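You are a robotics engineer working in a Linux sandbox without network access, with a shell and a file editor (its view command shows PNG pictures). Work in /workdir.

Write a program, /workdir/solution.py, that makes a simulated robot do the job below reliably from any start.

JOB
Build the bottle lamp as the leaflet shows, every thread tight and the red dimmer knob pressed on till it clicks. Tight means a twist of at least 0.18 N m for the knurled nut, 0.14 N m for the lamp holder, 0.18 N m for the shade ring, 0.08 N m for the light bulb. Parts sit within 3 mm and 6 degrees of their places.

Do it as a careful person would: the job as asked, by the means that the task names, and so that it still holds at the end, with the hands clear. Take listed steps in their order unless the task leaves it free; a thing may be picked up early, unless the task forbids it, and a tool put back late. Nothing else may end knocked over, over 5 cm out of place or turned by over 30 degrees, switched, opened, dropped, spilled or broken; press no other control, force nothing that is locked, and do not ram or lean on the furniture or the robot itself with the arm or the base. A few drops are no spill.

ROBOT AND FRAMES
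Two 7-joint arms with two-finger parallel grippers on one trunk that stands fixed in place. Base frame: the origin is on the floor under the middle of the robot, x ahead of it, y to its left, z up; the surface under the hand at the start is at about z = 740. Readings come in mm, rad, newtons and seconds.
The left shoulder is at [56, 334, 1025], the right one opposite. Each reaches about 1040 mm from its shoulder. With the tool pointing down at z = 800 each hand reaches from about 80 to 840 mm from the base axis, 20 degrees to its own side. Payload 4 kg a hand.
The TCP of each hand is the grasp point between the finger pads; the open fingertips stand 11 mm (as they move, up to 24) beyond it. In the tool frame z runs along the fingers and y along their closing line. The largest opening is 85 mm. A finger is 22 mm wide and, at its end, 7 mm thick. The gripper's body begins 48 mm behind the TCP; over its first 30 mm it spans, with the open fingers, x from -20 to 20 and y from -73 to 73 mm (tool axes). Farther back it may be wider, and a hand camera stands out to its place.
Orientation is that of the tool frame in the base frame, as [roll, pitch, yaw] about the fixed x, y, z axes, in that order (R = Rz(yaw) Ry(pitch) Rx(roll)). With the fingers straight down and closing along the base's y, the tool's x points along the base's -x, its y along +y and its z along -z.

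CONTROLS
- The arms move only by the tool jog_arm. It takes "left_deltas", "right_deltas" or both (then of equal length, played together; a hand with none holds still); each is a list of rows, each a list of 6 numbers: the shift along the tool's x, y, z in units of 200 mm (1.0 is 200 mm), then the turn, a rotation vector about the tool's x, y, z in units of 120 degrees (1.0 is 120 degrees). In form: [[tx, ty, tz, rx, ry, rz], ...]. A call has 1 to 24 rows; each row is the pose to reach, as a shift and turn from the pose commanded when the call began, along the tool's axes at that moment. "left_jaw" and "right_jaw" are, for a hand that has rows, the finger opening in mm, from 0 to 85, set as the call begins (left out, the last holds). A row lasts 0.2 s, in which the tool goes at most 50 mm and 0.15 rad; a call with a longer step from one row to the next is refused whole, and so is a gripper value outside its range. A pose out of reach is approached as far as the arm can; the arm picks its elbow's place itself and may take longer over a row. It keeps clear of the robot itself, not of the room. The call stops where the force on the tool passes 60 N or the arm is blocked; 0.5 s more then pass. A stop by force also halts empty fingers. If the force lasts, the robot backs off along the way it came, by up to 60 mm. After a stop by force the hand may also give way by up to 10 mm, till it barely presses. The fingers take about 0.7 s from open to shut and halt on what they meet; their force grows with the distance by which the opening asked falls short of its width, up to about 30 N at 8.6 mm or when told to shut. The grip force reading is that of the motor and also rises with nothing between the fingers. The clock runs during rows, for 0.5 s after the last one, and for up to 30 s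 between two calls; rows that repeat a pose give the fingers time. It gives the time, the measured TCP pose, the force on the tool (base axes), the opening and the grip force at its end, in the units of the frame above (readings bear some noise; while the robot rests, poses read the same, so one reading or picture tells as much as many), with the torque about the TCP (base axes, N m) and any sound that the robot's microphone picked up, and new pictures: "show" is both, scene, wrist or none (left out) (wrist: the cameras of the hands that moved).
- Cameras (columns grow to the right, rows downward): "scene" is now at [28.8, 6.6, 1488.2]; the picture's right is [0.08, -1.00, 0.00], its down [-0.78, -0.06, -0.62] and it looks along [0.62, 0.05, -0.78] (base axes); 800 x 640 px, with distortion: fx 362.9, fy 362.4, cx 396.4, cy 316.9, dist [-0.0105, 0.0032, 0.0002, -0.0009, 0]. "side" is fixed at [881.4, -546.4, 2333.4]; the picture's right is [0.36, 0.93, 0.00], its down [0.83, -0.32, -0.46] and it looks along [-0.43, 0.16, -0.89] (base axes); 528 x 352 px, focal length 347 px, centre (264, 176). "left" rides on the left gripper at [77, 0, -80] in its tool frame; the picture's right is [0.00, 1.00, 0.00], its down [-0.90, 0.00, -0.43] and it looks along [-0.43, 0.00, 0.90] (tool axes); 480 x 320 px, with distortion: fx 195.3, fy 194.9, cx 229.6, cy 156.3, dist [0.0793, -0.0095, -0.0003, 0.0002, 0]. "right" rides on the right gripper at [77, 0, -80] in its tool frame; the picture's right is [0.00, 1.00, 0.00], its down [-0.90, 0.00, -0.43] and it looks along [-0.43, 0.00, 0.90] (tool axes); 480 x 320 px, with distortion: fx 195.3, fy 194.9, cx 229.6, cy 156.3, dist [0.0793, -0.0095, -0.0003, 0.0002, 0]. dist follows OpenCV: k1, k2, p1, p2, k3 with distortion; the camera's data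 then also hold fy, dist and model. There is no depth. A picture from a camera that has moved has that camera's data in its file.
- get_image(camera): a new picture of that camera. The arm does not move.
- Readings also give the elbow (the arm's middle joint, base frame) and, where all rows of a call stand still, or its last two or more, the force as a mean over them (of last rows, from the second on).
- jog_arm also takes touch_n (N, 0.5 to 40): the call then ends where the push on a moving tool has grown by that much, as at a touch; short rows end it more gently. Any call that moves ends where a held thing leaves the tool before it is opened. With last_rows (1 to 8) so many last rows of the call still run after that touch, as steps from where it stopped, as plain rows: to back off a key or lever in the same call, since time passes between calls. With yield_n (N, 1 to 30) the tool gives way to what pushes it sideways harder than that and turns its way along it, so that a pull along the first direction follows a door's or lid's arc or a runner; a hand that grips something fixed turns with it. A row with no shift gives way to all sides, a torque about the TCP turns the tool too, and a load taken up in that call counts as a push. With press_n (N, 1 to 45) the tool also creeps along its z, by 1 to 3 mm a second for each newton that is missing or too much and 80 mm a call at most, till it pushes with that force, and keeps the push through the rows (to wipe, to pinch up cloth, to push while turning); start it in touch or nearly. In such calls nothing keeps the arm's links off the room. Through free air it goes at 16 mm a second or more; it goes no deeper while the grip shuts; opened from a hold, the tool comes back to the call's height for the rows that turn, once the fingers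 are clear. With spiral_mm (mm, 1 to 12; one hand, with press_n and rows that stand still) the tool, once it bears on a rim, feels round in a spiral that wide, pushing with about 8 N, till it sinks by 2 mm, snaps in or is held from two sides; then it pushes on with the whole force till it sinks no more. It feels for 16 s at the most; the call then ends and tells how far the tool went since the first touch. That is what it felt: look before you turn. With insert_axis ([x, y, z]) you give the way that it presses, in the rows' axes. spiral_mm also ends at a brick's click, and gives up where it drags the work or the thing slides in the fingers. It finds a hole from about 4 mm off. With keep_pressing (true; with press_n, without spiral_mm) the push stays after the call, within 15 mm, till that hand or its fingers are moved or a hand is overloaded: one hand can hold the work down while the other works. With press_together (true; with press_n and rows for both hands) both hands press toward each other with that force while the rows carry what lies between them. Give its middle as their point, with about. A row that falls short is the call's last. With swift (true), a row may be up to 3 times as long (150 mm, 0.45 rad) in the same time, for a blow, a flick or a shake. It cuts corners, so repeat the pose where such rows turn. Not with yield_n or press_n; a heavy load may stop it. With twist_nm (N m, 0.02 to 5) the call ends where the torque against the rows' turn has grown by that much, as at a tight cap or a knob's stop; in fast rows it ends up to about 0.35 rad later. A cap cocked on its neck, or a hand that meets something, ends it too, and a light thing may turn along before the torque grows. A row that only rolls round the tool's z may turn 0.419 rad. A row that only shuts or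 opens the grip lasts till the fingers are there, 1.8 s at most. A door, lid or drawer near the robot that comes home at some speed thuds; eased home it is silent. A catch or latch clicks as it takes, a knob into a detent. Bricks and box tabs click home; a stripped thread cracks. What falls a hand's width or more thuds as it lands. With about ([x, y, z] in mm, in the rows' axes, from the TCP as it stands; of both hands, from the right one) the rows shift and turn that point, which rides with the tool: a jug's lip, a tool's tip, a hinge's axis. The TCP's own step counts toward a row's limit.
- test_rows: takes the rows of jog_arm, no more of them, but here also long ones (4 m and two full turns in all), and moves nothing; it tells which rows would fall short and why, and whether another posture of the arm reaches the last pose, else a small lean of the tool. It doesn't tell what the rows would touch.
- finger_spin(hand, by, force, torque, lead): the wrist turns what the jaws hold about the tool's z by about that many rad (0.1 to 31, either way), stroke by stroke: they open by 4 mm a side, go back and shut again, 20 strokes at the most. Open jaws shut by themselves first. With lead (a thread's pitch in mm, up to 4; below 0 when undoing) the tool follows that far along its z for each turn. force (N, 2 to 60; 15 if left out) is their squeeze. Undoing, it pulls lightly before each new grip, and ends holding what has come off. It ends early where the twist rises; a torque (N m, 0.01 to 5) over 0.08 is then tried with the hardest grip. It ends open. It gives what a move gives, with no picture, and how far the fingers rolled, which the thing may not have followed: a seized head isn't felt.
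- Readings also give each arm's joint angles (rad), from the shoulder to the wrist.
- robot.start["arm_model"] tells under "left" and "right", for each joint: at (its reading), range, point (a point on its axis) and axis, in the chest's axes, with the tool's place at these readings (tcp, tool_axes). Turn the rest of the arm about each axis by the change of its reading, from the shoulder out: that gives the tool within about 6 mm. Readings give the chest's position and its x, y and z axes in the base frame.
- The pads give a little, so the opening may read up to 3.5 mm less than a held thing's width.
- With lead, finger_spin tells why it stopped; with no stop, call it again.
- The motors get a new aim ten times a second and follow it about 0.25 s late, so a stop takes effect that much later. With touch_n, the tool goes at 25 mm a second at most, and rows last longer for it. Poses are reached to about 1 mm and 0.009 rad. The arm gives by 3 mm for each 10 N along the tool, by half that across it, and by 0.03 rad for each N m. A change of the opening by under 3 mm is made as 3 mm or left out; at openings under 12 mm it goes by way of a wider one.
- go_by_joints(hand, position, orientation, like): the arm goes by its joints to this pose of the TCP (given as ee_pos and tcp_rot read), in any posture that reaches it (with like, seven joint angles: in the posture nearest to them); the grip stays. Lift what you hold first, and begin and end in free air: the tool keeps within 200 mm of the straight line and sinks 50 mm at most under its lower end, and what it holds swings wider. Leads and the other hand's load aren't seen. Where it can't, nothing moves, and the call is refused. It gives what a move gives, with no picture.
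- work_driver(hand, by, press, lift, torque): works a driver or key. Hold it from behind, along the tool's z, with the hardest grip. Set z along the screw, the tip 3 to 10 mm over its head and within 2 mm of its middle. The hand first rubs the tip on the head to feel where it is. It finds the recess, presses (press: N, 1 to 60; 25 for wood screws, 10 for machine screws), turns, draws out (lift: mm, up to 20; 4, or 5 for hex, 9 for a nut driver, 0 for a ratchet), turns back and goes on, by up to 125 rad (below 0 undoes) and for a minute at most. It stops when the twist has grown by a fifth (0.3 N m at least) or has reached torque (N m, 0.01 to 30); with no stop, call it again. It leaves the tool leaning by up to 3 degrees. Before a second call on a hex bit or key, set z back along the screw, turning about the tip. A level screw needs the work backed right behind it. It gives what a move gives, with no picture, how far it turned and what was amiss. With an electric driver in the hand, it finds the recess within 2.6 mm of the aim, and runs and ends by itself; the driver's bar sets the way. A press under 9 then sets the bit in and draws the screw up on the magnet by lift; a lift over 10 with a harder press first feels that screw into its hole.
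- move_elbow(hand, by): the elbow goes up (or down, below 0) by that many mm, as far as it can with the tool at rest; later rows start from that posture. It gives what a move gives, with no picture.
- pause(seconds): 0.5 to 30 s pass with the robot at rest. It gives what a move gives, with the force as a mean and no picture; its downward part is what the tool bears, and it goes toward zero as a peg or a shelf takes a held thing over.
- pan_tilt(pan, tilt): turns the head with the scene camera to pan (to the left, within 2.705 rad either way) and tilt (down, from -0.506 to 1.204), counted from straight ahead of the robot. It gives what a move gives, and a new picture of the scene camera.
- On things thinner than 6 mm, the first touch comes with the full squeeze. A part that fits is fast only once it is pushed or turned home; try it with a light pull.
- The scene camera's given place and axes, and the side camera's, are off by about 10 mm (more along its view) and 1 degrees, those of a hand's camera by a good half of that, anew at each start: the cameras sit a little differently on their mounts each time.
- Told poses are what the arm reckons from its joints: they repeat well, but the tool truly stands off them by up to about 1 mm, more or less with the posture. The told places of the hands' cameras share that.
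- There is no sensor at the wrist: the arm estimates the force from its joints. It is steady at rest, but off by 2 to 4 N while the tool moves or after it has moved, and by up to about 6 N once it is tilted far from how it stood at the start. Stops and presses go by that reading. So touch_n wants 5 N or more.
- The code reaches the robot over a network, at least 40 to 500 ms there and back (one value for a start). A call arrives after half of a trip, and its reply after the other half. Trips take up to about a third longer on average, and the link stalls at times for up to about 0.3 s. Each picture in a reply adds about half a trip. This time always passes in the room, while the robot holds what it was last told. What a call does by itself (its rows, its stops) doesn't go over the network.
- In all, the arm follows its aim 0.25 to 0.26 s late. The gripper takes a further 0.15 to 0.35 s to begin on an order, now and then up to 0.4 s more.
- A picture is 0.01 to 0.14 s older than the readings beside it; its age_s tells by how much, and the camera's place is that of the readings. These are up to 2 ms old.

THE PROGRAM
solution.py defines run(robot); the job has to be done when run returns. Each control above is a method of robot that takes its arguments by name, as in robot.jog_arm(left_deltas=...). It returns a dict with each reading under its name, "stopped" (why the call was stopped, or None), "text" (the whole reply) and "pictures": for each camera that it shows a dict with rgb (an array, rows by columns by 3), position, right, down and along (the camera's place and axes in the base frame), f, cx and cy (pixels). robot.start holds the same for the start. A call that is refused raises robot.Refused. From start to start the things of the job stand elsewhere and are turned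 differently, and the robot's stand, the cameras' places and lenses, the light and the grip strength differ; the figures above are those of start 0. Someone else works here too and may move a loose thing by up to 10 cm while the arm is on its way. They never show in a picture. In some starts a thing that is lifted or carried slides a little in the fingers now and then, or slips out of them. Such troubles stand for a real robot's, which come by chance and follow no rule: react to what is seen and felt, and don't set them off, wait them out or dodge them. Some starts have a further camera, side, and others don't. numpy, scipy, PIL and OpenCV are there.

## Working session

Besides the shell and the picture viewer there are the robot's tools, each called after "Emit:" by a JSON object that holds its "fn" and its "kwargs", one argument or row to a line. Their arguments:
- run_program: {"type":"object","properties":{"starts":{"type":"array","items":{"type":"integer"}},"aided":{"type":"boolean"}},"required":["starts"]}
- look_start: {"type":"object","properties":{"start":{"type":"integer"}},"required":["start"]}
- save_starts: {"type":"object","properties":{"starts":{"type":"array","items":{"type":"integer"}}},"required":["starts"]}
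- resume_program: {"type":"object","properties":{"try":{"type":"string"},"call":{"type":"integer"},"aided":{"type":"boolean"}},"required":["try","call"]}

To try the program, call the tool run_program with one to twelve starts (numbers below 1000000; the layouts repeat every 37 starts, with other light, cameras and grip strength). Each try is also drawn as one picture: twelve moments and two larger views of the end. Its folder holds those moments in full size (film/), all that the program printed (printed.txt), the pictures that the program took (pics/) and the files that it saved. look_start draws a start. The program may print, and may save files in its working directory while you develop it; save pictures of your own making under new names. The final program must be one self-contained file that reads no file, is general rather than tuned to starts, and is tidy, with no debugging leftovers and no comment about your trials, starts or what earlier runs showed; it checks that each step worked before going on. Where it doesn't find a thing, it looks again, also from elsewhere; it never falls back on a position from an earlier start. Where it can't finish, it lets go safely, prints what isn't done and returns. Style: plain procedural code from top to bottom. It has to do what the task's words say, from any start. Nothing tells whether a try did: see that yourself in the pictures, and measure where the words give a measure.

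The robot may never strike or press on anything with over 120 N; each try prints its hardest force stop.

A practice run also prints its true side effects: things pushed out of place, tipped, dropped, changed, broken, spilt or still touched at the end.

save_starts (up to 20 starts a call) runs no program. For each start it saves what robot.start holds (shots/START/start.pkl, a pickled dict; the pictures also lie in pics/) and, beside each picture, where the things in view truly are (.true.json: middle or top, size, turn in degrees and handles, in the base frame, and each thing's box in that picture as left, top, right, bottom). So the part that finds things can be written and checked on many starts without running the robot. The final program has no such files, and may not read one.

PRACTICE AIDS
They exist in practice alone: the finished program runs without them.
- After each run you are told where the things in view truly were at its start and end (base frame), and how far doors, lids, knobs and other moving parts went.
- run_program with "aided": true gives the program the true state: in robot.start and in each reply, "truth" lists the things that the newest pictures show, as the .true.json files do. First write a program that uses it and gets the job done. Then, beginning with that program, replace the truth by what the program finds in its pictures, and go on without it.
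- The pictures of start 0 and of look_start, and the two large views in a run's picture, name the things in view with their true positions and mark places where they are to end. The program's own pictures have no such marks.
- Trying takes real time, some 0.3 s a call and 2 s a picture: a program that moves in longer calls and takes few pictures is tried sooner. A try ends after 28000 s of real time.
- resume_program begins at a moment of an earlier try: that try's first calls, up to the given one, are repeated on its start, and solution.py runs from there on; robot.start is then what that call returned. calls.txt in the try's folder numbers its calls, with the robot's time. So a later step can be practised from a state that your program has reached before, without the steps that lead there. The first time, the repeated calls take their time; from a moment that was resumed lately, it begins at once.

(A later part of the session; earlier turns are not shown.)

```bash
cd /workdir && cat src/g_world.py src/h_plan.py
```

```text
# ---------------------------------------------------------------- what lies where

def part_posts(skip=()):
    return [post for name, place in STATE["parts"].items() if name not in skip for post in posts_of(name, place)]


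def obstacles(skip=()):
    """Posts for all the parts and for the bulb's stand and the pegs of the board."""
    if not STATE["surveyed"]:
        return [(600.0, 0.0, 600.0, TABLE_Z, 990.0)]
    stand = [(*on_board(-30 + x, -150 + y)[:2], 11.0, TABLE_Z, 765.0) for x in (-11, 11) for y in (-11, 11)]
    pegs = [(*on_board(-90, y)[:2], 4.5, TABLE_Z, 760.0) for y in (160, 230, 300)]
    return part_posts(skip) + stand + pegs


def lamp_parts():
    return ["foot"] + STATE["built"]


def loose_kin(name):
    """The parts, not yet on the lamp, that have the same colour as this one."""
    return [other for other in LOOKS if LOOKS[other][0] == LOOKS[name][0] and other not in STATE["built"]]


def overlap(fits):
    return any(apart(a["centre"], b["centre"]) < 0.8 * (radius_of(m) + radius_of(n))
               for (m, a), (n, b) in itertools.combinations(fits.items(), 2))


def note_place(name, place):
    """Notes where a part is; what is built on the foot goes along with it."""
    if name == "foot" and name in STATE["parts"]:
        for built in STATE["built"]:
            moved = STATE["parts"][built]["centre"] + (place["centre"] - STATE["parts"]["foot"]["centre"]) * [1, 1, 0]
            STATE["parts"][built] = dict(STATE["parts"][built], centre=moved)
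    STATE["parts"][name] = place


def seat_of(name):
    """The place of a part on the finished lamp, its spokes turned as the leaflet shows them from above."""
    centre = np.r_[STATE["parts"]["foot"]["centre"][:2], STEPS[name][0] + half_height(name)]
    guide = STATE["parts"]["carrier"]["spoke"] if name == "shade" else STATE["shaft"]
    return upright(centre + STATE["shaft"] * (name == "knob"), heading(guide) + 45)


def thread_run(name):
    return THREADS[name][0] if name in THREADS else 0.0


# ---------------------------------------------------------------- looking

def look(hand):
    STATE["pictures"][hand] = call("get_image", camera=hand)["pictures"][hand]
    STATE["aim"][hand] = None
    return make_view(STATE["pictures"][hand], hand, pose(hand), opening(hand))


def look_at(target, radius, distances, slant, skip=()):
    """Takes a picture of the surroundings of a point, about slant off the vertical, from where little hides it."""
    azimuths, tilts, distances = combinations(np.arange(-180, 180, 20), (-10, 10, 30, 45, 60, 80), distances)
    rots = tool_rot(azimuths, tilts)
    eyes = target - distances[:, None] * (rots @ CAMERA_AXES[:, 2])
    positions, posts = eyes - rots @ CAMERA_PLACE, obstacles()
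    seen = 1 - hidden(eyes[:, None], target + circle(radius, 8), part_posts(skip)).mean(1)
    merits = 50 * seen - 0.4 * np.abs(np.abs(tilts - 25.5) - slant) - 0.06 * distances + jitter(len(rots))
    choices = []
    for hand in HANDS:
        gaps = clearance(hand, positions, rots, 85, posts)
        way = np.linalg.norm(positions - pose(hand)[0], axis=1) + 300 * STATE["parked"][hand]
        total = merits + np.where(gaps > 10, np.minimum(gaps, 28), -np.inf) + reach_merit(hand, [positions], rots) - 0.012 * way
        choices.append((total.max(), hand, total.argmax()))
    merit, hand, best = max(choices)
    if not np.isfinite(merit):
        raise StepFailed("no hand gets a look at it")
    travel(hand, positions[best], rots[best], 85)
    return look(hand)


def survey(_):
    """Looks over the table with both hands, calibrates their cameras and notes where the parts lie."""
    views = []
    for hand, side in zip(HANDS, (1, -1)):
        for eye, azimuth, tilt, jaw in (((520, 290, 1165), 0, 25, 85), ((440, 150, 1130), -60, 8, 40),
                                        ((560, 260, 1150), -75, 50, 85), ((450, 240, 1150), 40, 25, 55)):
            rot = tool_rot(side * azimuth, tilt)
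            travel(hand, np.array(eye) * [1, side, 1] - rot @ CAMERA_PLACE, rot, jaw)
            views.append(look(hand))
    calibrate(views)
    find_leaflet(views)
    find_parts(views)
    if "foot" not in STATE["parts"]:
        hunt("foot")
    STATE["surveyed"] = True


def find_parts(views):
    """Notes the places of all parts, sharing out the spots among those of one colour."""
    for kin in dict.fromkeys(tuple(loose_kin(name)) for name in LOOKS):
        blockers = part_posts()
        fits = [search(views, name, on_board(50, 0), (270, 600), blockers, 2 + len(kin)) + [None] for name in kin]
        shares = [{name: fit for name, fit in zip(kin, share) if fit} for share in itertools.product(*fits)]
        STATE["parts"].update(max((share for share in shares if not overlap(share)),
                                  key=lambda share: sum(fit["merit"] for fit in share.values())))


def review(view, near, skip):
    """Notes which loose parts round a point have been moved."""
    for name, place in list(STATE["parts"].items()):
        if name not in lamp_parts() + skip and apart(place["centre"], near) < 220:
            blockers = part_posts([name])
            weight, colour, _ = evidence(view, name, place["centre"], place["axis"], level_moves(4.0), blockers)
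            if weight > 0.3 and colour.max() < 0.2:
                for fit in search([view], name, place["centre"], (120, 120), blockers, 2)[:1]:
                    if fit["score"] > 0.35:
                        STATE["parts"][name] = fit


def inspect(name):
    """Looks closely at where a part is thought to be and notes which one lies there and how.

    Gives the view if it is this part.
    """
    place, kin = STATE["parts"][name], loose_kin(name)
    skip = lamp_parts() if name == "foot" else [other for other in kin if other in STATE["parts"]
                                                and apart(STATE["parts"][other]["centre"], place["centre"]) < 15]
    spot = place["centre"] - UP * (90 if name == "foot" else 0)
    view = look_at(spot, radius_of(name), 1.5 * size_of(name) + np.array([160, 220, 300]), 35, skip)
    review(view, spot, skip)
    blockers = part_posts(skip)
    fits = [(other, fit) for other in kin for tilt in LOOKS[other][1] for fit in fit_at([view], other, spot, tilt, blockers)]
    fits.append((name, polish([view], name, place["centre"], place["axis"], blockers)))
    found, fit = max(fits, key=lambda entry: entry[1]["merit"] * (1.08 if entry[0] == name else 1.0))
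    if fit["score"] > 0.2 and found == name:
        note_place(name, fit)
        return view
    STATE["lost at"][name] = spot
    if name != "foot":
        del STATE["parts"][name]
    if fit["score"] > 0.3:
        STATE["lost at"][name] = STATE["parts"].get(found, place)["centre"]
        STATE["parts"][found] = fit
    return None


def hunt(name):
    """Looks over the table, from where a part was last seen outward, and gives a close view of it."""
    last = STATE["lost at"].get(name, on_board(0, 0))
    spots = sorted((on_board(x, y) for x in (-110, 130) for y in (-450, -270, -90, 90, 270, 450)), key=lambda spot: apart(spot, last))
    for spot in [np.r_[last[:2], BOARD_Z]] + spots:
        try:
            view = look_at(spot, 70.0, (300, 370, 450), 15)
        except StepFailed:
            continue
        blockers = part_posts(lamp_parts() if name == "foot" else [name])
        for fit in search([view], name, spot, (190, 190), blockers, 6)[:2]:
            note_place(name, fit)
            close = inspect(name)
            if close:
                return close
    raise StepFailed("it is nowhere to be seen")


def locate(name):
    """Makes sure where a loose part lies and gives a close view of it."""
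    return (inspect(name) if name in STATE["parts"] else None) or hunt(name)


def track(name, views):
    """Fits a loose part anew with the last of these views added; tells whether it is still there."""
    place = STATE["parts"][name]
    blockers = blocking(views, place["centre"], 2 * size_of(name), part_posts([name]))
    centre = best_move(views[-1:], name, place["centre"], place["axis"], level_moves(7.0), blockers)[1]
    fits = [polish(views, name, start, place["axis"], blockers) for start in (place["centre"], centre)]
    fit = max(fits, key=lambda fit: fit["score"])
    here = rated(views[-1:], name, fit["centre"], fit["axis"], blockers)["score"]
    if here > 0.17:
        note_place(name, fit)
    return here > 0.17


def see_lamp(view, blockers=(), skip=()):
    """Fits the foot with all that is built on it to a view and notes where it stands."""
    foot = STATE["parts"]["foot"]
    centre = np.r_[foot["centre"][:2], eye_of(view)[0][2] - 170]
    section = np.vstack([SHAPES[name] + (STATE["parts"][name]["centre"][2] - centre[2]) * np.eye(8)[1]
                         for name in lamp_parts() if name != "knob" and name not in skip])
    starts = (centre, slide(view, section, centre, UP, 12.0, blockers))
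    fits = [refine([view], section, start, UP, (3, 3, 0), blockers=blockers) for start in starts]
    centre, _, support = max(fits, key=lambda fit: fit[2])
    if support < 0.3:
        STATE["lamp unsure"] = True
        raise StepFailed("the lamp is not where it was")
    note_place("foot", dict(foot, centre=np.r_[centre[:2], foot["centre"][2]]))


def see_hold(view):
    """Fits the held part to a view, in case it sits otherwise in the fingers than it was picked up."""
    hand, (position, rot) = view["hand"], view["tool"]
    hold = STATE["held"][hand]
    name, side = hold["name"], rot[:, 1]
    guess = carried(hold, rot, position)
    pivot = guess["centre"] + (np.mean(GRIPS[name][:2]) - half_height(name)) * guess["axis"]
    sight = unit(pivot - eye_of(view)[0])
    moves = np.arange(-10, 10.1, 0.5)[:, None] * unit(np.cross(sight, side))
    tries = []
    for tilt, depth in zip(*combinations((0, -7, 7, -15, 15, -25, 25), (0, -6, 6))):
        turn = Rotation.from_rotvec(np.radians(tilt) * side).as_matrix()
        score, centre = best_move([view], name, pivot + turn @ (guess["centre"] - pivot) + depth * sight, turn @ guess["axis"], moves)
        tries.append((score, centre, turn @ guess["axis"]))
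    tries = sorted(tries, key=lambda entry: -entry[0])[:3]
    fits = []
    for centre, axis, slack, lean, price in [(guess["centre"], guess["axis"], 1.5, 0.7, 0.0)] + [(c, a, 4.0, 7.0, 0.05) for _, c, a in tries]:
        frame = np.array([side, np.cross(axis, side), axis]).T
        fit = refine([view], SHAPES[name], centre, axis, (0.2, slack, slack), (lean, 0.3), (2.0, 1.25, 1.25), frame=frame)
        fits.append((fit[2] - price, *fit[:2]))
    support, centre, axis = max(fits, key=lambda fit: fit[0])
    if support < 0.25:
        raise StepFailed("it cannot be made out in the fingers")
    place = {"centre": centre, "axis": axis, "spoke": frame_along(axis, guess["axis"]) @ guess["spoke"]}
    note_hold(hand, name, place)
    return place


def note_hold(hand, name, place):
    position, rot = pose(hand)
    hold = carried(place, rot.T, -rot.T @ position)
    STATE["held"][hand] = dict(hold, name=name, spheres=spheres_of(name, hold))


def held_place(hand):
    position, rot = pose(hand)
    return carried(STATE["held"][hand], rot, position)


def see_on_lamp(name):
    """Looks for a part on the lamp and notes it there; gives how far it is above its seat, or None if it is not seated."""
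    seat, others = seat_of(name), [other for other in lamp_parts() if other != name]
    view = look_at(seat["centre"], radius_of(name) + 4, 1.5 * size_of(name) + np.array([160, 220, 300]), 50, [name])
    see_lamp(view, posts_of(name, seat), [name])
    seat = seat_of(name)
    blockers = [post for other in others for post in posts_of(other, STATE["parts"][other], 0.5)]
    blockers = blocking([view], seat["centre"], 2 * size_of(name), blockers + part_posts(others + [name]))
    rises = np.arange(-2.0, thread_run(name) + 5, 0.5)[:, None] * UP
    centre = best_move([view], name, seat["centre"], UP, rises, blockers)[1]
    slack = (3, 3, 0.5) if name == "shade" else (1, 1, 2)
    fit = rated([view], name, *refine([view], SHAPES[name], centre, UP, slack, (2, 2), blockers=blockers)[:2], blockers)
    if fit["score"] < 0.35:
        starts = [best_move([view], name, seat["centre"] + rise * UP, UP, level_moves(12.0), blockers)
                  for rise in np.arange(0, STEPS[name][1] - STEPS[name][0] + 8, 6.0)]
        askew = (max(starts, key=lambda start: start[0])[1], UP)
        for _ in range(3):
            askew = refine([view], SHAPES[name], *askew[:2], (3, 3, 3), (12, 12), blockers=blockers)
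        askew = rated([view], name, *askew[:2], blockers)
        fit = askew if askew["score"] > fit["score"] + 0.1 else fit
    if name in STATE["built"]:
        STATE["built"].remove(name)
    if fit["score"] < 0.15:
        STATE["parts"].pop(name, None)
        STATE["lost at"][name] = seat["centre"]
        return None
    STATE["parts"][name] = dict(fit, spoke=find_spoke([view], name, fit, blockers)) if name in SPOKED else fit
    rise = fit["centre"][2] - seat["centre"][2]
    if apart(fit["centre"], seat["centre"]) > 2.2 or angle_between(fit["axis"], UP) > 5 or rise > thread_run(name) + 2.7:
        return None
    STATE["built"].append(name)
    STATE["parts"][name] = upright(seat["centre"] + np.clip(rise, 0, thread_run(name)) * UP, heading(STATE["parts"][name]["spoke"]))
    return rise


# ---------------------------------------------------------------- planning

def room(gaps, enough):
    """Merit of gaps: 0 where they are wide enough, and falling steeply once they are closed."""
    return np.minimum(gaps, enough) - enough + 8 * np.minimum(gaps, 0)


def holds(name):
    """Ways to hold a part: the tool's angle to its axis, its middle in the tool frame, and how sure the grip is (0 to 5)."""
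    low, high, _ = GRIPS[name]
    width = grip_width(name)
    angles, across, depth = combinations(np.arange(-70, 181, 10), (-6, -3, 0, 3, 6), (2, 3.5, 5, 6.5, 8, 10, 13, 16))
    rots = tool_rot(0, angles)
    spots = np.stack([across, 0 * across, fingertip(width) - depth], 1)
    contact = spots[:, None] + rots[:, None, 2] * np.linspace(-0.5, 0.5, 9)[:, None] * (high - low)
    sure = np.clip(3 - corner_gap(np.abs(contact[..., 0]) - 8, contact[..., 2] - fingertip(width) + 3), 0, 5).mean(1)
    centres = spots - rots[:, 2] * ((low + high) / 2 - half_height(name))
    hand = placed(hand_spheres(width + 4), -(rots @ centres[..., None])[..., 0], rots)
    gaps = post_gaps(*hand, posts_of(name, upright(0 * UP), 0.3))
    keep = (sure > 1.2) & (gaps[:, :24].min(1) > 1.0) & (gaps[:, 24:].min(1) > 3)
    return angles[keep], centres[keep], sure[keep] - 0.03 * np.abs(across[keep])


def grasps(name):
    """Poses of the tool that hold a loose part with the fingers clear of the floor, with their angles and merits."""
    place = STATE["parts"][name]
    angles, centres, sure = holds(name)
    spheres, rows = hand_spheres(grip_width(name))[:24], []
    for sign in (1, -1) if name in SYMMETRIC else (1,):
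        frame = np.array([place["spoke"], np.cross(sign * place["axis"], place["spoke"]), sign * place["axis"]]).T
        for turn in np.arange(45, 360, 90) if name == "carrier" else heading(frame[2]) + np.arange(0, 360, 10):
            rots = frame @ tool_rot(turn, angles)
            positions = place["centre"] - (rots @ centres[..., None])[..., 0]
            usable = (rots[:, 2, 2] < -0.35) & (np.abs(rots[:, 2, 1]) < 0.4) & (floor_gaps(*placed(spheres, positions, rots)).min(1) > 1.2)
            merits = 4 * (sure - 5) - 0.1 * np.abs(angles - GRIPS[name][2]) - 25 * np.abs(rots[:, 2, 1])
            for angle in np.unique(angles[usable]):
                alike = np.flatnonzero(usable & (angles == angle))
                rows += [(positions[k], rots[k], angle, sign, merits[k]) for k in alike[np.argsort(-merits[alike])[:4]]]
    return [np.array(column) for column in zip(*rows)]


def plan_grasp(name, onward):
    """The best way to pick a part up, or None; onward(hand, name, hold) gives the merit of what is to follow."""
    place, width, posts = STATE["parts"][name], grip_width(name), obstacles([name])
    found = grasps(name)
    if not found:
        return None
    positions, rots, angles, signs, merits = found
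    top = place["centre"][2] + reach_along(name, place["axis"], UP)
    lifts = unit(UP - rots[:, :, 1] * rots[:, 2, 1:2]) * np.maximum(top + 36 - positions[:, 2:], 30)
    shut = hand_gaps(positions, rots, width, posts)[1]
    by_jaw = []
    for spare, price in ((16, 0), (8, 3)):
        _, fingers, rest = np.array([hand_gaps(positions + s * lifts, rots, width + spare, posts) for s in (0, 0.5, 1)]).transpose(1, 0, 2)
        by_jaw.append(np.where(np.minimum(fingers[2], rest[2]) > 3, -price, -np.inf)
                      + 2 * room(np.minimum(fingers.min(0), shut), 4) + room(rest.min(0), 14))
    merits = merits + np.max(by_jaw, axis=0) + jitter(len(merits))
    merits = np.array([merits + reach_merit(hand, [positions, positions + lifts, positions + lifts + 25 * UP], rots) - 10
                       + room(forearm_gaps(hand, positions, rots, posts), 14) for hand in HANDS])
    best, best_merit, tried = None, -120.0, []
    for side, k in zip(*np.unravel_index(np.argsort(-merits, axis=None), merits.shape)):
        if merits[side, k] <= best_merit:
            break
        hold = carried(dict(place, axis=signs[k] * place["axis"]), rots[k].T, -rots[k].T @ positions[k])
        kind = (side, angles[k], round(heading(frame_along(hold["axis"]).T @ hold["spoke"]) % 90 / 10) * (name in SPOKED))
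        alike = [centre for other, centre in tried if other == kind]
        if len(alike) < 3 and all(np.linalg.norm(centre - hold["centre"]) > 0.5 for centre in alike):
            tried.append((kind, hold["centre"]))
            merit = merits[side, k] + onward(HANDS[side], name, hold)[0]
            if merit > best_merit:
                best_merit = merit
                best = {"hand": HANDS[side], "hold": hold, "position": positions[k], "rot": rots[k], "lift": lifts[k],
                        "jaw": width + (16 if by_jaw[0][k] >= by_jaw[1][k] else 8), "merit": merit}
    return best


def plan_placing(hand, name, hold):
    """Merit of putting a part on the lamp as it is held, and the pose of the tool just above the lamp."""
    seat, base = seat_of(name), frame_along(hold["axis"]).T
    turns = np.arange(0, 360, 15)
    rots = turned_by(heading(seat["spoke"]) - heading(base @ hold["spoke"]) + turns) @ base
    down = seat["centre"] + thread_run(name) * UP - rots @ hold["centre"]
    rise = STEPS[name][1] + HOVER - STEPS[name][0] - thread_run(name)
    stations = [down + height * UP for height in np.linspace(0, rise, 3 + int(rise / 25))] + [down - 45 * rots[:, :, 2]]
    merits = reach_merit(hand, stations + [down + (rise + 20) * UP], rots) - 10 - 20 * (name in SPOKED) * (turns % 90 > 0)
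    if np.isfinite(merits).any():
        positions, repeated, posts = np.vstack(stations), np.tile(rots, (len(stations), 1, 1)), obstacles([name])
        _, fingers, rest = hand_gaps(positions, repeated, grip_width(name) + 8, posts)
        rest = np.minimum(rest, forearm_gaps(hand, positions, repeated, posts))
        fingers, rest = (gaps.reshape(len(stations), -1).min(0) for gaps in (fingers, rest))
        merits = merits + 2 * room(fingers, 1) + np.where(rest > 2, room(rest, 12) + 0.03 * (rest - 40), -np.inf) + jitter(len(rots)) / 2
    best = merits.argmax()
    return merits[best], down[best] + rise * UP, rots[best]


def plan_peek(hand, position, rot):
    """The offset from above the lamp at which the camera sees the lamp past the held part."""
    hold = STATE["held"][hand]
    name, last = hold["name"], lamp_parts()[-1]
    top = np.r_[seat_of(name)["centre"][:2], STEPS[name][1]]
    probes = top + circle(9.0, 8)
    if last not in ("foot", "knob"):
        probes = np.vstack([probes, STATE["parts"][last]["centre"] + circle(radius_of(last) + 3, 8)])
    offsets = np.vstack([circle(radius, 12) + lift * UP for radius in (30, 45, 60, 80, 105, 130) for lift in (3, 30)])
    rots, posts = np.tile(rot, (len(offsets), 1, 1)), obstacles()
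    view = make_view(STATE["pictures"][hand], hand, (position, rot), opening(hand))
    seen = in_sight(view, probes - offsets[:, None], posts_of(name, carried(hold, rot, position))).mean(1)
    gaps = np.min([clearance(hand, position + share * offsets, rots, opening(hand), posts) for share in (0.35, 0.7, 1)], axis=0)
    merits = 80 * seen - 0.15 * np.linalg.norm(offsets, axis=1) + 2 * room(gaps, 10) + jitter(len(offsets))
    return offsets[(merits + np.maximum(reach_merit(hand, [position + offsets, position + 0 * offsets], rots), -500)).argmax()]


def plan_spin(position):
    """Merit, hand and orientation for gripping straight from above at a point."""
    rots = tool_rot(np.arange(-180, 180, 15))
    stations = [np.tile(position + height * UP, (len(rots), 1)) for height in (-10, 30)]
    choices = []
    for hand in HANDS:
        merits = reach_merit(hand, stations, rots) - 0.5 * np.abs(elbow_up(hand, stations[0], rots)[2][:, 6]) - STATE["parked"][hand]
        choices.append((merits.max(), hand, rots[merits.argmax()]))
    return max(choices, key=lambda choice: choice[0])


def handy(spot):
    """Whether a lamp on this spot can be screwed together from above."""
    return plan_spin(np.r_[spot[:2], STEPS["shade"][1]])[0] > 2.0


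def free_spots(name):
    """The best free spots on the board for a part, and their merits."""
    extent = 83.0 if name == "carrier" else radius_of(name) if name in ("foot", "shade") else size_of(name)
    xs, ys = combinations(*[np.arange(extent + 2 - half, half - extent - 2, 12.0) for half in BOARD_HALF])
    spots, posts = np.array([on_board(x, y) for x, y in zip(xs, ys)]), np.array(obstacles([name]))
    gaps = (apart(spots[:, None], posts) - posts[:, 2]).min(1) - extent
    shoulders = np.array([apart(spots, STATE["arms"][hand]["shoulder"]) for hand in HANDS])
    merits = np.where(gaps > 6, 0.4 * room(gaps, 45), -np.inf) - 0.05 * np.maximum(shoulders.max(0) - 600, 0) + jitter(len(spots))
    if name == "foot":
        merits -= 0.5 * np.maximum(shoulders.min(0) - 575, 0)
    best = np.argsort(-merits)[:8]
    return spots[best], merits[best] - merits.max()


def plan_setting(hand, name, hold):
    """Merit of setting a part down on a free spot as it is held, upright if that can be, and the pose of the tool there."""
    angle = np.degrees(np.arctan2(hold["axis"][0], -hold["axis"][2]))
    spots, spot_merits = free_spots(name)
    rests = [(tilt, wrap(angle + sign * tilt)) for tilt in LOOKS[name][1] for sign in (1, -1) if (name, tilt) != ("bulb", 0)]
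    best, posts = (-np.inf, None, None), obstacles([name])
    for tilt, tool_tilt in set(rests):
        if abs(tool_tilt) < 75:
            which, azimuths = combinations(range(len(spots)), np.arange(-180, 180, 20))
            rots = tool_rot(azimuths, tool_tilt)
            centres = spots[which.astype(int)] + UP * (settled(name, spots[0], rots[0] @ hold["axis"])[0][2] - BOARD_Z)
            positions = centres - rots @ hold["centre"]
            floor, fingers, rest = hand_gaps(positions, rots, grip_width(name) + 12, posts)
            merits = (spot_merits[which.astype(int)] + reach_merit(hand, [positions, positions + 50 * UP], rots) - 10 - tilt / 6
                      + np.minimum(floor, 0) + room(np.min([fingers, rest, forearm_gaps(hand, positions, rots, posts)], axis=0), 14))
            best = max(best, (merits.max(), positions[merits.argmax()], rots[merits.argmax()]), key=lambda choice: choice[0])
    return best


def plan_passing(giver, name, hold):
    """Merit of passing a part, held by its lower end, to the other hand, and the poses of both hands as they meet."""
    if hold["axis"][2] < 0.99:
        return -np.inf, None, None
    taker, posts, side = other_hand(giver), obstacles([name]), 1.0 if giver == "left" else -1.0
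    x, y, z, swing, roll, quarter = combinations((380, 460), (-130, 0, 130), (1000, 1130), (-25, 0, 25), range(-180, 180, 45), (-90, 90))
    centres, azimuths = np.stack([x, y, z], 1), swing - 90 * side
    giving = tool_rot(azimuths, 90) @ turned_by(roll)
    taking = giving @ np.diag([1.0, -1.0, -1.0]) @ turned_by(quarter)
    low, high, _ = GRIPS[name]
    reach = fingertip(grip_width(name)) + max(low, min((low + high) / 2 - 10, high - 20)) - half_height(name)
    poses = [(giver, centres - giving @ hold["centre"], giving), (taker, centres - reach * taking[:, :, 2], taking)]
    merits = jitter(len(centres))
    for hand, positions, rots in poses:
        stations = [positions - back * rots[:, :, 2] for back in (0, 110)]
        gaps = np.min([hand_gaps(station, rots, 85, posts) for station in stations], axis=(0, 1))
        gaps = np.min([gaps, forearm_gaps(hand, positions, rots, posts), post_gaps(centres, np.full(len(centres), 85.0), posts)], axis=0)
        merits = merits + reach_merit(hand, stations, rots) - 10 + room(gaps, 25)
    best = merits.argmax()
    return merits[best], *[(positions[best], rots[best]) for _, positions, rots in poses]
```

```bash
cd /workdir && cat src/i_steps.py dev/spy.py dev/vis.py dev/data.py dev/mock.py dev/truth.py tmp/det.py
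```

```text
# ---------------------------------------------------------------- handling

def settle(hand, position, rot):
    """Moves straight to a pose and takes out what is left of the error."""
    move(hand, position, rot, step=25.0)
    STATE["aim"][hand] = None
    if not STATE["reply"]["stopped"] and np.linalg.norm(pose(hand)[0] - position) > 0.4:
        move(hand, position, rot)
    if np.linalg.norm(pose(hand)[0] - position) > 3:
        raise StepFailed("the %s hand does not get to its pose" % hand)


def reach_down(hand, position, rot):
    """Lowers the open fingers round a part, and goes back if they meet something."""
    above = aim(hand)
    for _ in range(2):
        move(hand, position, rot, step=8.0, touch_n=8.0)
        if np.linalg.norm(pose(hand)[0] - position) < 2.5:
            return
    move(hand, *above)
    raise StepFailed("the fingers met something on their way down")


def grip(hand, name, place):
    """Shuts the fingers on a part and checks by their opening that they hold it."""
    jaw = opening(hand)
    if abs(set_jaw(hand, 0) - grip_width(name)) > 2.6:
        set_jaw(hand, jaw)
        return False
    position, rot = pose(hand)
    side = rot[:, 1]
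    square = frame_along(unit(place["axis"] - side * (side @ place["axis"])), place["axis"])
    centre = place["centre"] - side * (side @ (place["centre"] - position))
    note_hold(hand, name, {"centre": centre, "axis": square @ place["axis"], "spoke": square @ place["spoke"]})
    STATE["parts"].pop(name, None)
    return True


def pick(name, views, onward, least=-120.0):
    """Picks a loose part up in a way that suits what is to follow; gives the hand, or None if there is no such way."""
    for _ in range(3):
        grasp = plan_grasp(name, onward)
        if grasp is None or grasp["merit"] < least:
            return None
        hand, before = grasp["hand"], STATE["parts"][name]
        travel(hand, grasp["position"] + grasp["lift"], grasp["rot"], grasp["jaw"], [-grasp["lift"]])
        views = views[-2:] + [look(hand)]
        if not track(name, views):
            raise StepFailed("it is no longer where it was")
        after = STATE["parts"][name]
        axis = after["axis"] * np.sign(after["axis"] @ before["axis"])
        change = after["centre"] - before["centre"]
        if np.linalg.norm(change) < 4 and abs(change[2]) < 1.2 and angle_between(axis, before["axis"]) < 5:
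            break
    rot = frame_along(axis, before["axis"]) @ grasp["rot"]
    position = after["centre"] - rot @ grasp["hold"]["centre"]
    settle(hand, position + grasp["lift"], rot)
    reach_down(hand, position, rot)
    lift = grasp["lift"]
    if not grip(hand, name, carried(grasp["hold"], rot, position)):
        shift(hand, lift)
        raise StepFailed("the fingers did not shut on it")
    if name != "foot" and apart(after["centre"], seat_of(name)["centre"]) < 20:
        lift = UP * max(lift[2], STEPS[name][1] + HOVER - underside(hand))
    shift(hand, lift, step=20.0)
    return hand


def underside(hand):
    return held_place(hand)["centre"][2] - half_height(STATE["held"][hand]["name"])


def release(hand, back=45.0):
    """Opens the fingers a little and draws them back from the part."""
    place = held_place(hand)
    name = STATE["held"].pop(hand)["name"]
    STATE["parts"][name] = place
    set_jaw(hand, grip_width(name) + 10)
    shift(hand, -back * aim(hand)[1][:, 2], step=25.0)


def set_down(hand):
    """Puts the held part on a free spot of the board."""
    name = STATE["held"][hand]["name"]
    merit, position, rot = plan_setting(hand, name, STATE["held"][hand])
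    if not np.isfinite(merit):
        raise StepFailed("there is no free spot for it")
    travel(hand, position + 30 * UP, rot, onward=[-30 * UP])
    move(hand, position - 5 * UP, rot, step=4.0, touch_n=10.0 if name == "foot" else 6.0)
    release(hand)


def pass_over(giver):
    """Passes the held part to the other hand, which then has it by its other end; gives that hand."""
    taker, name = other_hand(giver), STATE["held"][giver]["name"]
    merit, giving, (position, rot) = plan_passing(giver, name, dict(STATE["held"][giver], axis=UP))
    if not np.isfinite(merit):
        raise StepFailed("the hands cannot meet")
    travel(giver, *giving, onward=[-110 * giving[1][:, 2]])
    planned = giving[0] + giving[1] @ STATE["held"][giver]["centre"]
    position = position + see_hold(look(giver))["centre"] - planned
    STATE["parked"][giver] = True
    try:
        travel(taker, position - 110 * rot[:, 2], rot, grip_width(name) + 20, [110 * rot[:, 2]])
        settle(taker, position - 35 * rot[:, 2], rot)
        reach_down(taker, position, rot)
        if not grip(taker, name, held_place(giver)):
            raise StepFailed("the other hand did not get hold of it")
        release(giver, 110.0)
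        del STATE["parts"][name]
    finally:
        if giver in STATE["held"] and not STATE["parked"][taker]:
            move(taker, position - 110 * rot[:, 2], rot)
        STATE["parked"][giver] = False
    return taker


def fetch(name):
    """Picks a part up so that it can go onto the lamp, turning it over or moving it to a free spot first if need be."""
    for _ in range(3):
        views = [locate(name)]
        hand = pick(name, views, plan_placing, -60.0)
        if hand:
            return hand
        flipped = name not in SYMMETRIC and STATE["parts"][name]["axis"][2] < -0.8
        hand = pick(name, views, plan_passing) if flipped else None
        hand = pass_over(hand) if hand else pick(name, views, plan_setting)
        if not hand:
            break
        set_down(hand)
    raise StepFailed("there is no way to pick it up")


# ---------------------------------------------------------------- building

def press_down(hand, push, **options):
    jog(hand, [aim(hand)] * 3, press_n=push, insert_axis=(aim(hand)[1].T @ -UP).tolist(), **options)


def lower_part(hand, name):
    """Slides the held part down to its seat or the start of its thread; tells whether it got there."""
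    goal = STEPS[name][0] + thread_run(name)
    for attempt in range(4):
        before = underside(hand)
        shift(hand, (goal - 3 - before) * UP, step=5.0, touch_n=6.0)
        if underside(hand) < goal + (2.3 if attempt else 1.5):
            return True
        if attempt < 3 and (underside(hand) > STEPS[name][1] - 3 or before - underside(hand) < 2):
            press_down(hand, 8.0, spiral_mm=4.0)
    return False


def press_knob(hand):
    """Presses the held knob onto its shaft, harder each time, until it clicks."""
    STATE["clicked"] = False
    shift(hand, (FOOT_TOP - 1 - underside(hand)) * UP, step=3.0, touch_n=6.0)
    if not STATE["clicked"]:
        press_down(hand, 20.0, spiral_mm=4.0)
    for push in (32.0, 45.0):
        if not STATE["clicked"] and underside(hand) < STEPS["knob"][1] - 2:
            press_down(hand, push)
    return STATE["clicked"]


def line_up(hand):
    """Brings the held part upright just above its place on the lamp, going by a picture of both."""
    name = STATE["held"][hand]["name"]
    for _ in range(3):
        merit, position, rot = plan_placing(hand, name, STATE["held"][hand])
        if not np.isfinite(merit):
            raise StepFailed("it cannot go onto the lamp as it is held")
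        offset = plan_peek(hand, position, rot)
        stroke = (STEPS[name][1] + HOVER - STEPS[name][0]) * UP
        travel(hand, position + offset, rot, onward=[-offset, -offset - stroke / 2, -offset - stroke])
        view = look(hand)
        place = see_hold(view)
        see_lamp(view, posts_of(name, place))
        if name == "knob" and not find_shaft([view], posts_of(name, place)):
            raise StepFailed("its shaft is not to be seen")
        if angle_between(place["axis"], UP) < 6:
            break
    rot = frame_along(UP, place["axis"]) @ pose(hand)[1]
    centre = np.r_[seat_of(name)["centre"][:2], STEPS[name][1] + HOVER + half_height(name)]
    settle(hand, centre - rot @ STATE["held"][hand]["centre"], rot)


def put_on(name):
    """Takes a part from the table to its seat on the lamp."""
    hand = fetch(name)
    for _ in range(3):
        line_up(hand)
        above = aim(hand)
        if press_knob(hand) if name == "knob" else lower_part(hand, name):
            release(hand)
            return
        move(hand, *above, step=15.0)
    raise StepFailed("it does not go down to its seat")


def screw_down(name):
    """Grips a threaded part from above and turns it until the twist tells that it is tight."""
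    run, pitch, twist, tips = THREADS[name]
    height = STATE["parts"][name]["centre"][2] - half_height(name) + tips + fingertip(grip_width(name))
    position = np.r_[seat_of(name)["centre"][:2], height]
    merit, hand, rot = plan_spin(position)
    if not np.isfinite(merit):
        raise StepFailed("no hand gets above it")
    travel(hand, position + 30 * UP, rot, grip_width(name) + 16, [-30 * UP])
    see_lamp(look(hand))
    position[:2] = seat_of(name)["centre"][:2]
    settle(hand, position + 30 * UP, rot)
    reach_down(hand, position, rot)
    tight = False
    for _ in range(2 + int(run / pitch / 2)):
        stopped = call("finger_spin", hand=hand, by=12.5, lead=pitch, torque=twist)["stopped"]
        tight = "twist" in (stopped or "")
        if stopped:
            break
    STATE["aim"][hand] = None
    shift(hand, (position[2] + 30 - pose(hand)[0][2]) * UP, jaw=grip_width(name) + 16, step=20.0)
    return tight


def fit_part(name):
    """One step of the leaflet: puts a part on, checks that it sits, and tightens it if it has a thread."""
    place = STATE["parts"].get(name)
    last = place["centre"] if place else STATE["lost at"].get(name)
    nearby = last is not None and apart(last, seat_of(name)["centre"]) < (20 if place else 60)
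    if name == "knob" or not nearby or see_on_lamp(name) is None:
        put_on(name)
        if see_on_lamp(name) is None:
            raise StepFailed("it does not sit right on the lamp")
    if name in THREADS:
        tight, rise = screw_down(name), see_on_lamp(name)
        if rise is None or rise > 2.0 or not tight:
            raise StepFailed("it is not screwed home yet")


def ready_foot(name):
    """The leaflet's first step: sees that the foot stands within reach, and finds its dimmer shaft."""
    view = locate(name)
    if not handy(STATE["parts"][name]["centre"]):
        hand = pick(name, [view], plan_setting)
        if not hand:
            raise StepFailed("there is no way to move it within reach")
        set_down(hand)
        view = locate(name)
    top = np.r_[STATE["parts"][name]["centre"][:2], FOOT_TOP]
    if not handy(top) or not find_shaft([view, look_at(top, SHAFT_RADIUS, (280, 340), 15)], part_posts([name])):
        raise StepFailed("it is out of reach, or its shaft is not to be seen")


# ---------------------------------------------------------------- the job

def free_hands():
    """Sets down what the hands hold, and opens fingers that have shut on nothing or on the rod."""
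    for hand in HANDS:
        if hand not in STATE["held"] and opening(hand) < 14:
            set_jaw(hand, 30)
    for hand in list(STATE["held"]):
        set_down(hand)


def persist(step, name):
    """Tries a step until it has worked; tells whether it has."""
    for STATE["setbacks"] in range(8):
        try:
            free_hands()
            if STATE["lamp unsure"]:
                locate("foot")
                STATE["lamp unsure"] = False
            step(name)
            return True
        except (StepFailed, STATE["robot"].Refused) as trouble:
            print("%s: %s" % (name, trouble))
    return False


def leave_start():
    """Lifts both hands and takes them out to their sides, elbows up."""
    for hand in HANDS:
        move(hand, np.maximum(pose(hand)[0], [0, -2000, 1085]))
        STATE["parked"][hand] = go_by_joints(hand, rest_pose(hand)[0] + 25 * UP, rest_pose(hand)[1])


def withdraw(_):
    for hand in HANDS:
        if not STATE["parked"][hand]:
            park(hand)


def run(robot):
    STATE.clear()
    STATE.update({"robot": robot, "reply": robot.start, "arms": {hand: arm_model(robot.start, hand) for hand in HANDS},
                  "aim": {}, "parked": dict.fromkeys(HANDS, False), "held": {}, "clicked": False,
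                  "mounts": {}, "wood": {}, "pictures": {}, "parts": {}, "built": [], "fallen": set(), "lost at": {},
                  "surveyed": False, "lamp unsure": False, "setbacks": 0, "random": np.random.default_rng(1)})
    set_frame("board", 600.0, 0.0, 0.0)
    set_frame("leaflet", 2000.0, 0.0, 0.0)
    leave_start()
    steps = [(survey, "survey"), (ready_foot, "foot")] + [(fit_part, name) for name in STEPS]
    while steps and persist(*steps[0]):
        steps.pop(0)
    persist(withdraw, "hands")
    print("Not done: " + ", ".join(name for _, name in steps) if steps else "The lamp is built.")


# ======================================================== development only
import pickle,time,traceback,copy
np.set_printoptions(precision=1,suppress=True,linewidth=190)
NAMES={'foot':'lamp foot','knob':'dimmer knob','cup':'brass foot cup','bottle':'drilled bottle','collar':'twine collar','cap':'brass neck cap','yellow bead':'yellow wooden bead','spacer':'white spacer','green bead':'green wooden bead','nut':'knurled nut','holder':'lamp holder','carrier':'shade carrier','ring':'shade ring','bulb':'light bulb','shade':'lamp shade'}
TR={};LOG=[];DET=open('detail.txt','w');CTX=[]
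def say(*a):print('%6.0f'%STATE['reply']['time'],*a,file=DET,flush=True)
def tool_angles(rot):
    a,r,p=Rotation.from_matrix(rot@np.diag([1.,-1,-1])).as_euler('ZXY',degrees=True);return np.array([a,-p,r]).round()
def err(n,pl):
    t=TR.get(NAMES[n])
    if t is None or pl is None:return '?'
    c=np.array(t['centre'],float)
    if n=='carrier':c[2]-=2.2
    tilt=angle_between(pl['axis'],UP)
    dt=min(tilt,180-tilt)-min(t['tilt'],180-t['tilt']) if n in SYMMETRIC else tilt-t['tilt']
    d=pl['centre']-c
    return 'err %s tilt %.0f(%.0f)%s'%(d,tilt,t['tilt'],' !!' if np.hypot(*d[:2])>2.2 or abs(d[2])>2.5 or abs(dt)>5 else '')
class Tap:
    def __init__(s,r):s.r=r;s.start=r.start;s.Refused=r.Refused
    def __getattr__(s,n):
        def f(**a):
            r=getattr(s.r,n)(**a)
            for t in r.get('truth') or []:TR[t['name']]=dict(t,time=r.get('time'))
            ex=[l for l in r['text'].split('\n') if l.startswith(('heard','fingers rolled','the left tool went','the right tool went'))]
            if r.get('stopped') or ex or 'press_n' in a:
                h=a.get('hand') or ('left' if 'left_deltas' in a else 'right')
                say('     ',n,{k:v for k,v in a.items() if k in('press_n','touch_n','spiral_mm')},(r.get('stopped') or '')[:95].split(';')[0],ex,r.get(h+'_ee_pos'),'F',r.get(h+'_contact_force'),'w',r.get(h+'_grip_width'))
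            return r
        return f
def spy(name,after):
    fn=globals()[name]
    def w(*a,**k):
        CTX.append(name);t0=time.process_time()
        try:r=fn(*a,**k)
        finally:CTX.pop()
        try:
            m=after(r,*a)
            if m is not None:say('  '*len(CTX),name,m,'(%.1fs)'%(time.process_time()-t0) if time.process_time()-t0>4 else '')
        except Exception as e:say('spy',name,repr(e))
        return r
    globals()[name]=w
def _look(v,h):
    keep={k:copy.deepcopy(STATE.get(k)) for k in('parts','built','held','fallen','mounts','wood','board','leaflet','shaft','lost at')}
    LOG.append(dict(ctx=list(CTX),cam=h,pic=STATE['pictures'][h],pose=v['tool'],w=v['width'],time=STATE['reply']['time'],all=dict(TR),state=keep,step=STATE.get('step')))
    return '#%d %s %s %s'%(len(LOG)-1,h[0],v['tool'][0].round(),tool_angles(v['tool'][1]))
def sc(n):
    p=STATE['parts'].get(n);return '%s score %.2f %s'%(n,p.get('score',-1),err(n,p)) if p else n+' none'
spy('look',_look)
spy('find_parts',lambda r,v:'\n'+'\n'.join('            '+sc(n) for n in LOOKS))
spy('inspect',lambda r,n:sc(n))
spy('track',lambda r,n,v:'%s %s'%(r,sc(n)))
spy('plan_grasp',lambda g,n,o:'%s %s'%(o.__name__,g and '%s merit %.1f phi %.0f tool %s jaw %.0f'%(g['hand'],g['merit'],np.degrees(np.arctan2(g['hold']['axis'][0],-g['hold']['axis'][2])),tool_angles(g['rot']),g['jaw'])))
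spy('grip',lambda r,h,n,p:'%s w %.1f'%(r,opening(h)))
_see_hold=see_hold
def see_hold(v):
    g=held_place(v['hand']);n=STATE['held'][v['hand']]['name'];p=_see_hold(v)
    say('  '*len(CTX),'see_hold',n,'moved',v['tool'][1].T@(p['centre']-g['centre']),'%.1f deg'%angle_between(p['axis'],g['axis']),err(n,p));return p
spy('see_lamp',lambda r,*a:err('foot',STATE['parts']['foot']))
spy('find_shaft',lambda r,*a:'%s %s %s'%(r,r and '%.1f at %.0f'%(np.linalg.norm(STATE['shaft']),heading(STATE['shaft'])),'lamp foot' in TR and wrap(TR['lamp foot']['yaw']-90)))
spy('see_on_lamp',lambda r,n:'rise %s %s true %s'%(r if r is None else round(r,1),sc(n),TR.get(NAMES[n],{}).get('foot_top_z')))
spy('lower_part',lambda r,h,n:'%s underside %.1f'%(r,underside(h)))
spy('press_knob',lambda r,h:'%s underside %.1f'%(r,underside(h)))
spy('screw_down',lambda r,n:r)
spy('hunt',lambda r,n:n)
spy('set_down',lambda r,h:h)
spy('pass_over',lambda r,h:h)
spy('look_at',lambda *a:None)
spy('line_up',lambda *a:None)
spy('pick',lambda *a:None)
_persist=persist
def persist(step,name):
    def s(n):
        STATE['step']=n;say('STEP',n,STATE['setbacks'])
        try:return step(n)
        except (StepFailed,STATE['robot'].Refused) as e:say('FAILED',n,e,[f.name for f in traceback.extract_tb(e.__traceback__) if f.name not in('w','s')]);raise
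    return _persist(s,name)
_run=run
def run(robot):
    for t in robot.start.get('truth') or []:TR[t['name']]=t
    try:_run(Tap(robot))
    except Exception:print(traceback.format_exc()[-1500:]);say(traceback.format_exc())
    finally:
        print('robot time %.0f, cpu %.0f'%(STATE['reply']['time'],time.process_time()));pickle.dump(LOG,open('log.pkl','wb'))
import sys,time;sys.path.insert(0,'/workdir/dev')
import glob
for f in sorted(glob.glob('/workdir/src/[a-z]_*.py')):exec(compile(open(f).read(),f,'exec'))
from data import *;from mont import mont
np.set_printoptions(precision=2,suppress=True,linewidth=190)
NAMES={'foot':'lamp foot','knob':'dimmer knob','cup':'brass foot cup','bottle':'drilled bottle','collar':'twine collar','cap':'brass neck cap','yellow bead':'yellow wooden bead','spacer':'white spacer','green bead':'green wooden bead','nut':'knurled nut','holder':'lamp holder','carrier':'shade carrier','ring':'shade ring','bulb':'light bulb','shade':'lamp shade'}
SHORT={v:k for k,v in NAMES.items()}
def zero():STATE['mounts']={c:np.zeros(6) for c in('left','right','scene','side')}
zero();STATE['wood']={}
def V(e):return make_view(e['pic'],e['cam'],e['pose'],e['w'])
def tc(e,n):
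    t=e['all'][NAMES[n]];c=np.array(t['centre'],float)
    if t['tilt']==0 and t['foot_top_z'][0]==749:c[2]=749+SHAPES[n][:,1].max()
    return c,t['tilt']
def crop(view,pts,lists,size=200,pad=8):
    px=project(view,pts);lo=px.min(0)-pad;hi=px.max(0)+pad;c=(lo+hi)/2;s=size/(hi-lo).max()
    M=np.array([[s,0,size/2-s*c[0]],[0,s,size/2-s*c[1]]])
    im=cv2.warpAffine(view['rgb'][:,:,::-1].astype(np.uint8),M,(size,size),flags=cv2.INTER_CUBIC)
    for q,col in lists:
        for u in q@M[:,:2].T+M[:,2]:cv2.circle(im,(int(u[0]*16),int(u[1]*16)),14,col,-1,cv2.LINE_AA,4)
    return im
import os
if os.path.exists('/workdir/tmp/refcal_tool.pkl'):REF=pickle.load(open('/workdir/tmp/refcal_tool.pkl','rb'))
def useref(s):
    for h in HANDS:STATE['mounts'][h]=REF[s,h][:6].copy()
def overlay(v,sec,c,ax,size=200,edges=True):
    p,o,b=outline(v,sec,c,ax)
    if len(p)<3:return np.zeros((size,size,3),np.uint8)
    return crop(v,p,[(project(v,p),(0,0,255))],size)
RUNCAL=pickle.load(open('/workdir/tmp/runcal.pkl','rb'))
def usecal(s):
    STATE['mounts']=dict(RUNCAL[s][0]);STATE['board']=RUNCAL[s][1];STATE['wood']=RUNCAL[s][2] if len(RUNCAL[s])>2 else {}
import pickle,glob,numpy as np
STARTS=[0,2,9,14,15,22,25,28,30,33,17,5]
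def load(s,run='017'):
    L=pickle.load(open(f'/workdir/runs/{run}_start{s}/log.pkl','rb'))
    T={}
    for e in L:
        for n,t in e['truth'].items():T.setdefault(n,t)
    for e in L:
        T={**T,**e['truth']};e['all']=T
    return L
import pickle,copy,sys,numpy as np
sys.path.insert(0,'/workdir/dev')
from truth import truth
from scipy.spatial.transform import Rotation as Rot
class Mock:
    class Refused(Exception):pass
    def __init__(s,n):
        s.start=pickle.load(open(f'/workdir/shots/{n}/start.pkl','rb'));s.start['truth']=list(truth(n).values())
        s.r={k:v for k,v in s.start.items() if k not in('pictures','arm_model','truth')};s.r['text']='';s.r['pictures']={};s.n=0
        for h in('left','right'):s.r[h+'_elbow']=[0,0,2000]
    def out(s):s.n+=1;return dict(s.r)
    def jog_arm(s,**k):
        for h in('left','right'):
            if h+'_deltas' in k:
                rows=np.array(k[h+'_deltas']);assert len(rows)<=24
                p=np.array(s.r[h+'_ee_pos']);R=Rot.from_euler('xyz',s.r[h+'_tcp_rot'])
                full=np.vstack([np.zeros(6),rows]);assert np.linalg.norm(np.diff(full[:,:3],axis=0),axis=1).max()*200<=(150 if k.get('swift') else 50)
                Q=Rot.from_rotvec(full[:,3:]*np.radians(120));assert (Q[:-1].inv()*Q[1:]).magnitude().max()<=0.45
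                s.r[h+'_ee_pos']=list(p+R.apply(rows[-1,:3]*200));s.r[h+'_tcp_rot']=list((R*Q[-1]).as_euler('xyz'))
                if h+'_jaw' in k:s.r[h+'_grip_width']=k[h+'_jaw'] or 30
                s.r['time']+=0.5+0.2*len(rows)
        return s.out()
    def go_by_joints(s,hand,position,orientation,like=None):
        s.r[hand+'_joint angles']=like;s.r['time']+=5;s.r[hand+'_ee_pos']=position;s.r[hand+'_tcp_rot']=orientation;return s.out()
    def get_image(s,camera):return {"pictures":{camera:0}}
    def __getattr__(s,n):return lambda **k:s.out()
import json,glob,numpy as np
def truth(s):
    d={}
    for f in sorted(glob.glob(f'/workdir/shots/{s}/pics/*.true.json')):
        for t in json.load(open(f))['things']: d[t['name']]=t
    return d
exec(open('/workdir/dev/vis.py').read())
OUT={}
for s in (list(map(int,sys.argv[1:])) or STARTS):
    L=load(s);usecal(s);STATE.pop('lamp',None);E=[e for e in L if e['tag']=='survey'];vs=[V(e) for e in E]
    find_leaflet(vs);parts={};t0=time.time();line=[]
    for n in LOOKS:
        bl=[p for m in('foot','shade','bottle') if m in parts for p in posts_of(m,parts[m])]
        f=search(vs,n,on_board(50,0),(270,600),bl)
        if not f:line.append('%s NONE'%n);continue
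        parts[n]=f[0]
        if n in('carrier','shade'):f[0]['yaw']=spoke_yaw(vs,n,f[0])
        if n=='foot':STATE['lamp']=f[0]['centre']
        t=E[-1]['all'].get(NAMES[n])
        if t is None:continue
        d=f[0]['centre']-t['centre'];dt=angle_between(f[0]['axis'],UP)-t['tilt']
        alt=[x['score'] for x in f if np.linalg.norm(x['centre']-f[0]['centre'])>20 or angle_between(x['axis'],f[0]['axis'])>40]
        line.append('%s %.2f/%.2f'%(n[:4],f[0]['score'],alt[0] if alt else 0)+(' !%s %.0f'%(d.round(1),dt) if np.hypot(*d[:2])>2 or abs(d[2])>2.5 or abs(dt)>4 else ''))
    print(s,'%.0fs'%(time.time()-t0),(STATE['leaflet']['centre']-STATE['board']['centre']).round(),round(heading(STATE['leaflet']['axes'][:,0])),' | '.join(line),flush=True);OUT[s]=parts
    pickle.dump((parts,STATE['leaflet']),open('/workdir/tmp/parts%d.pkl'%s,'wb'))
```

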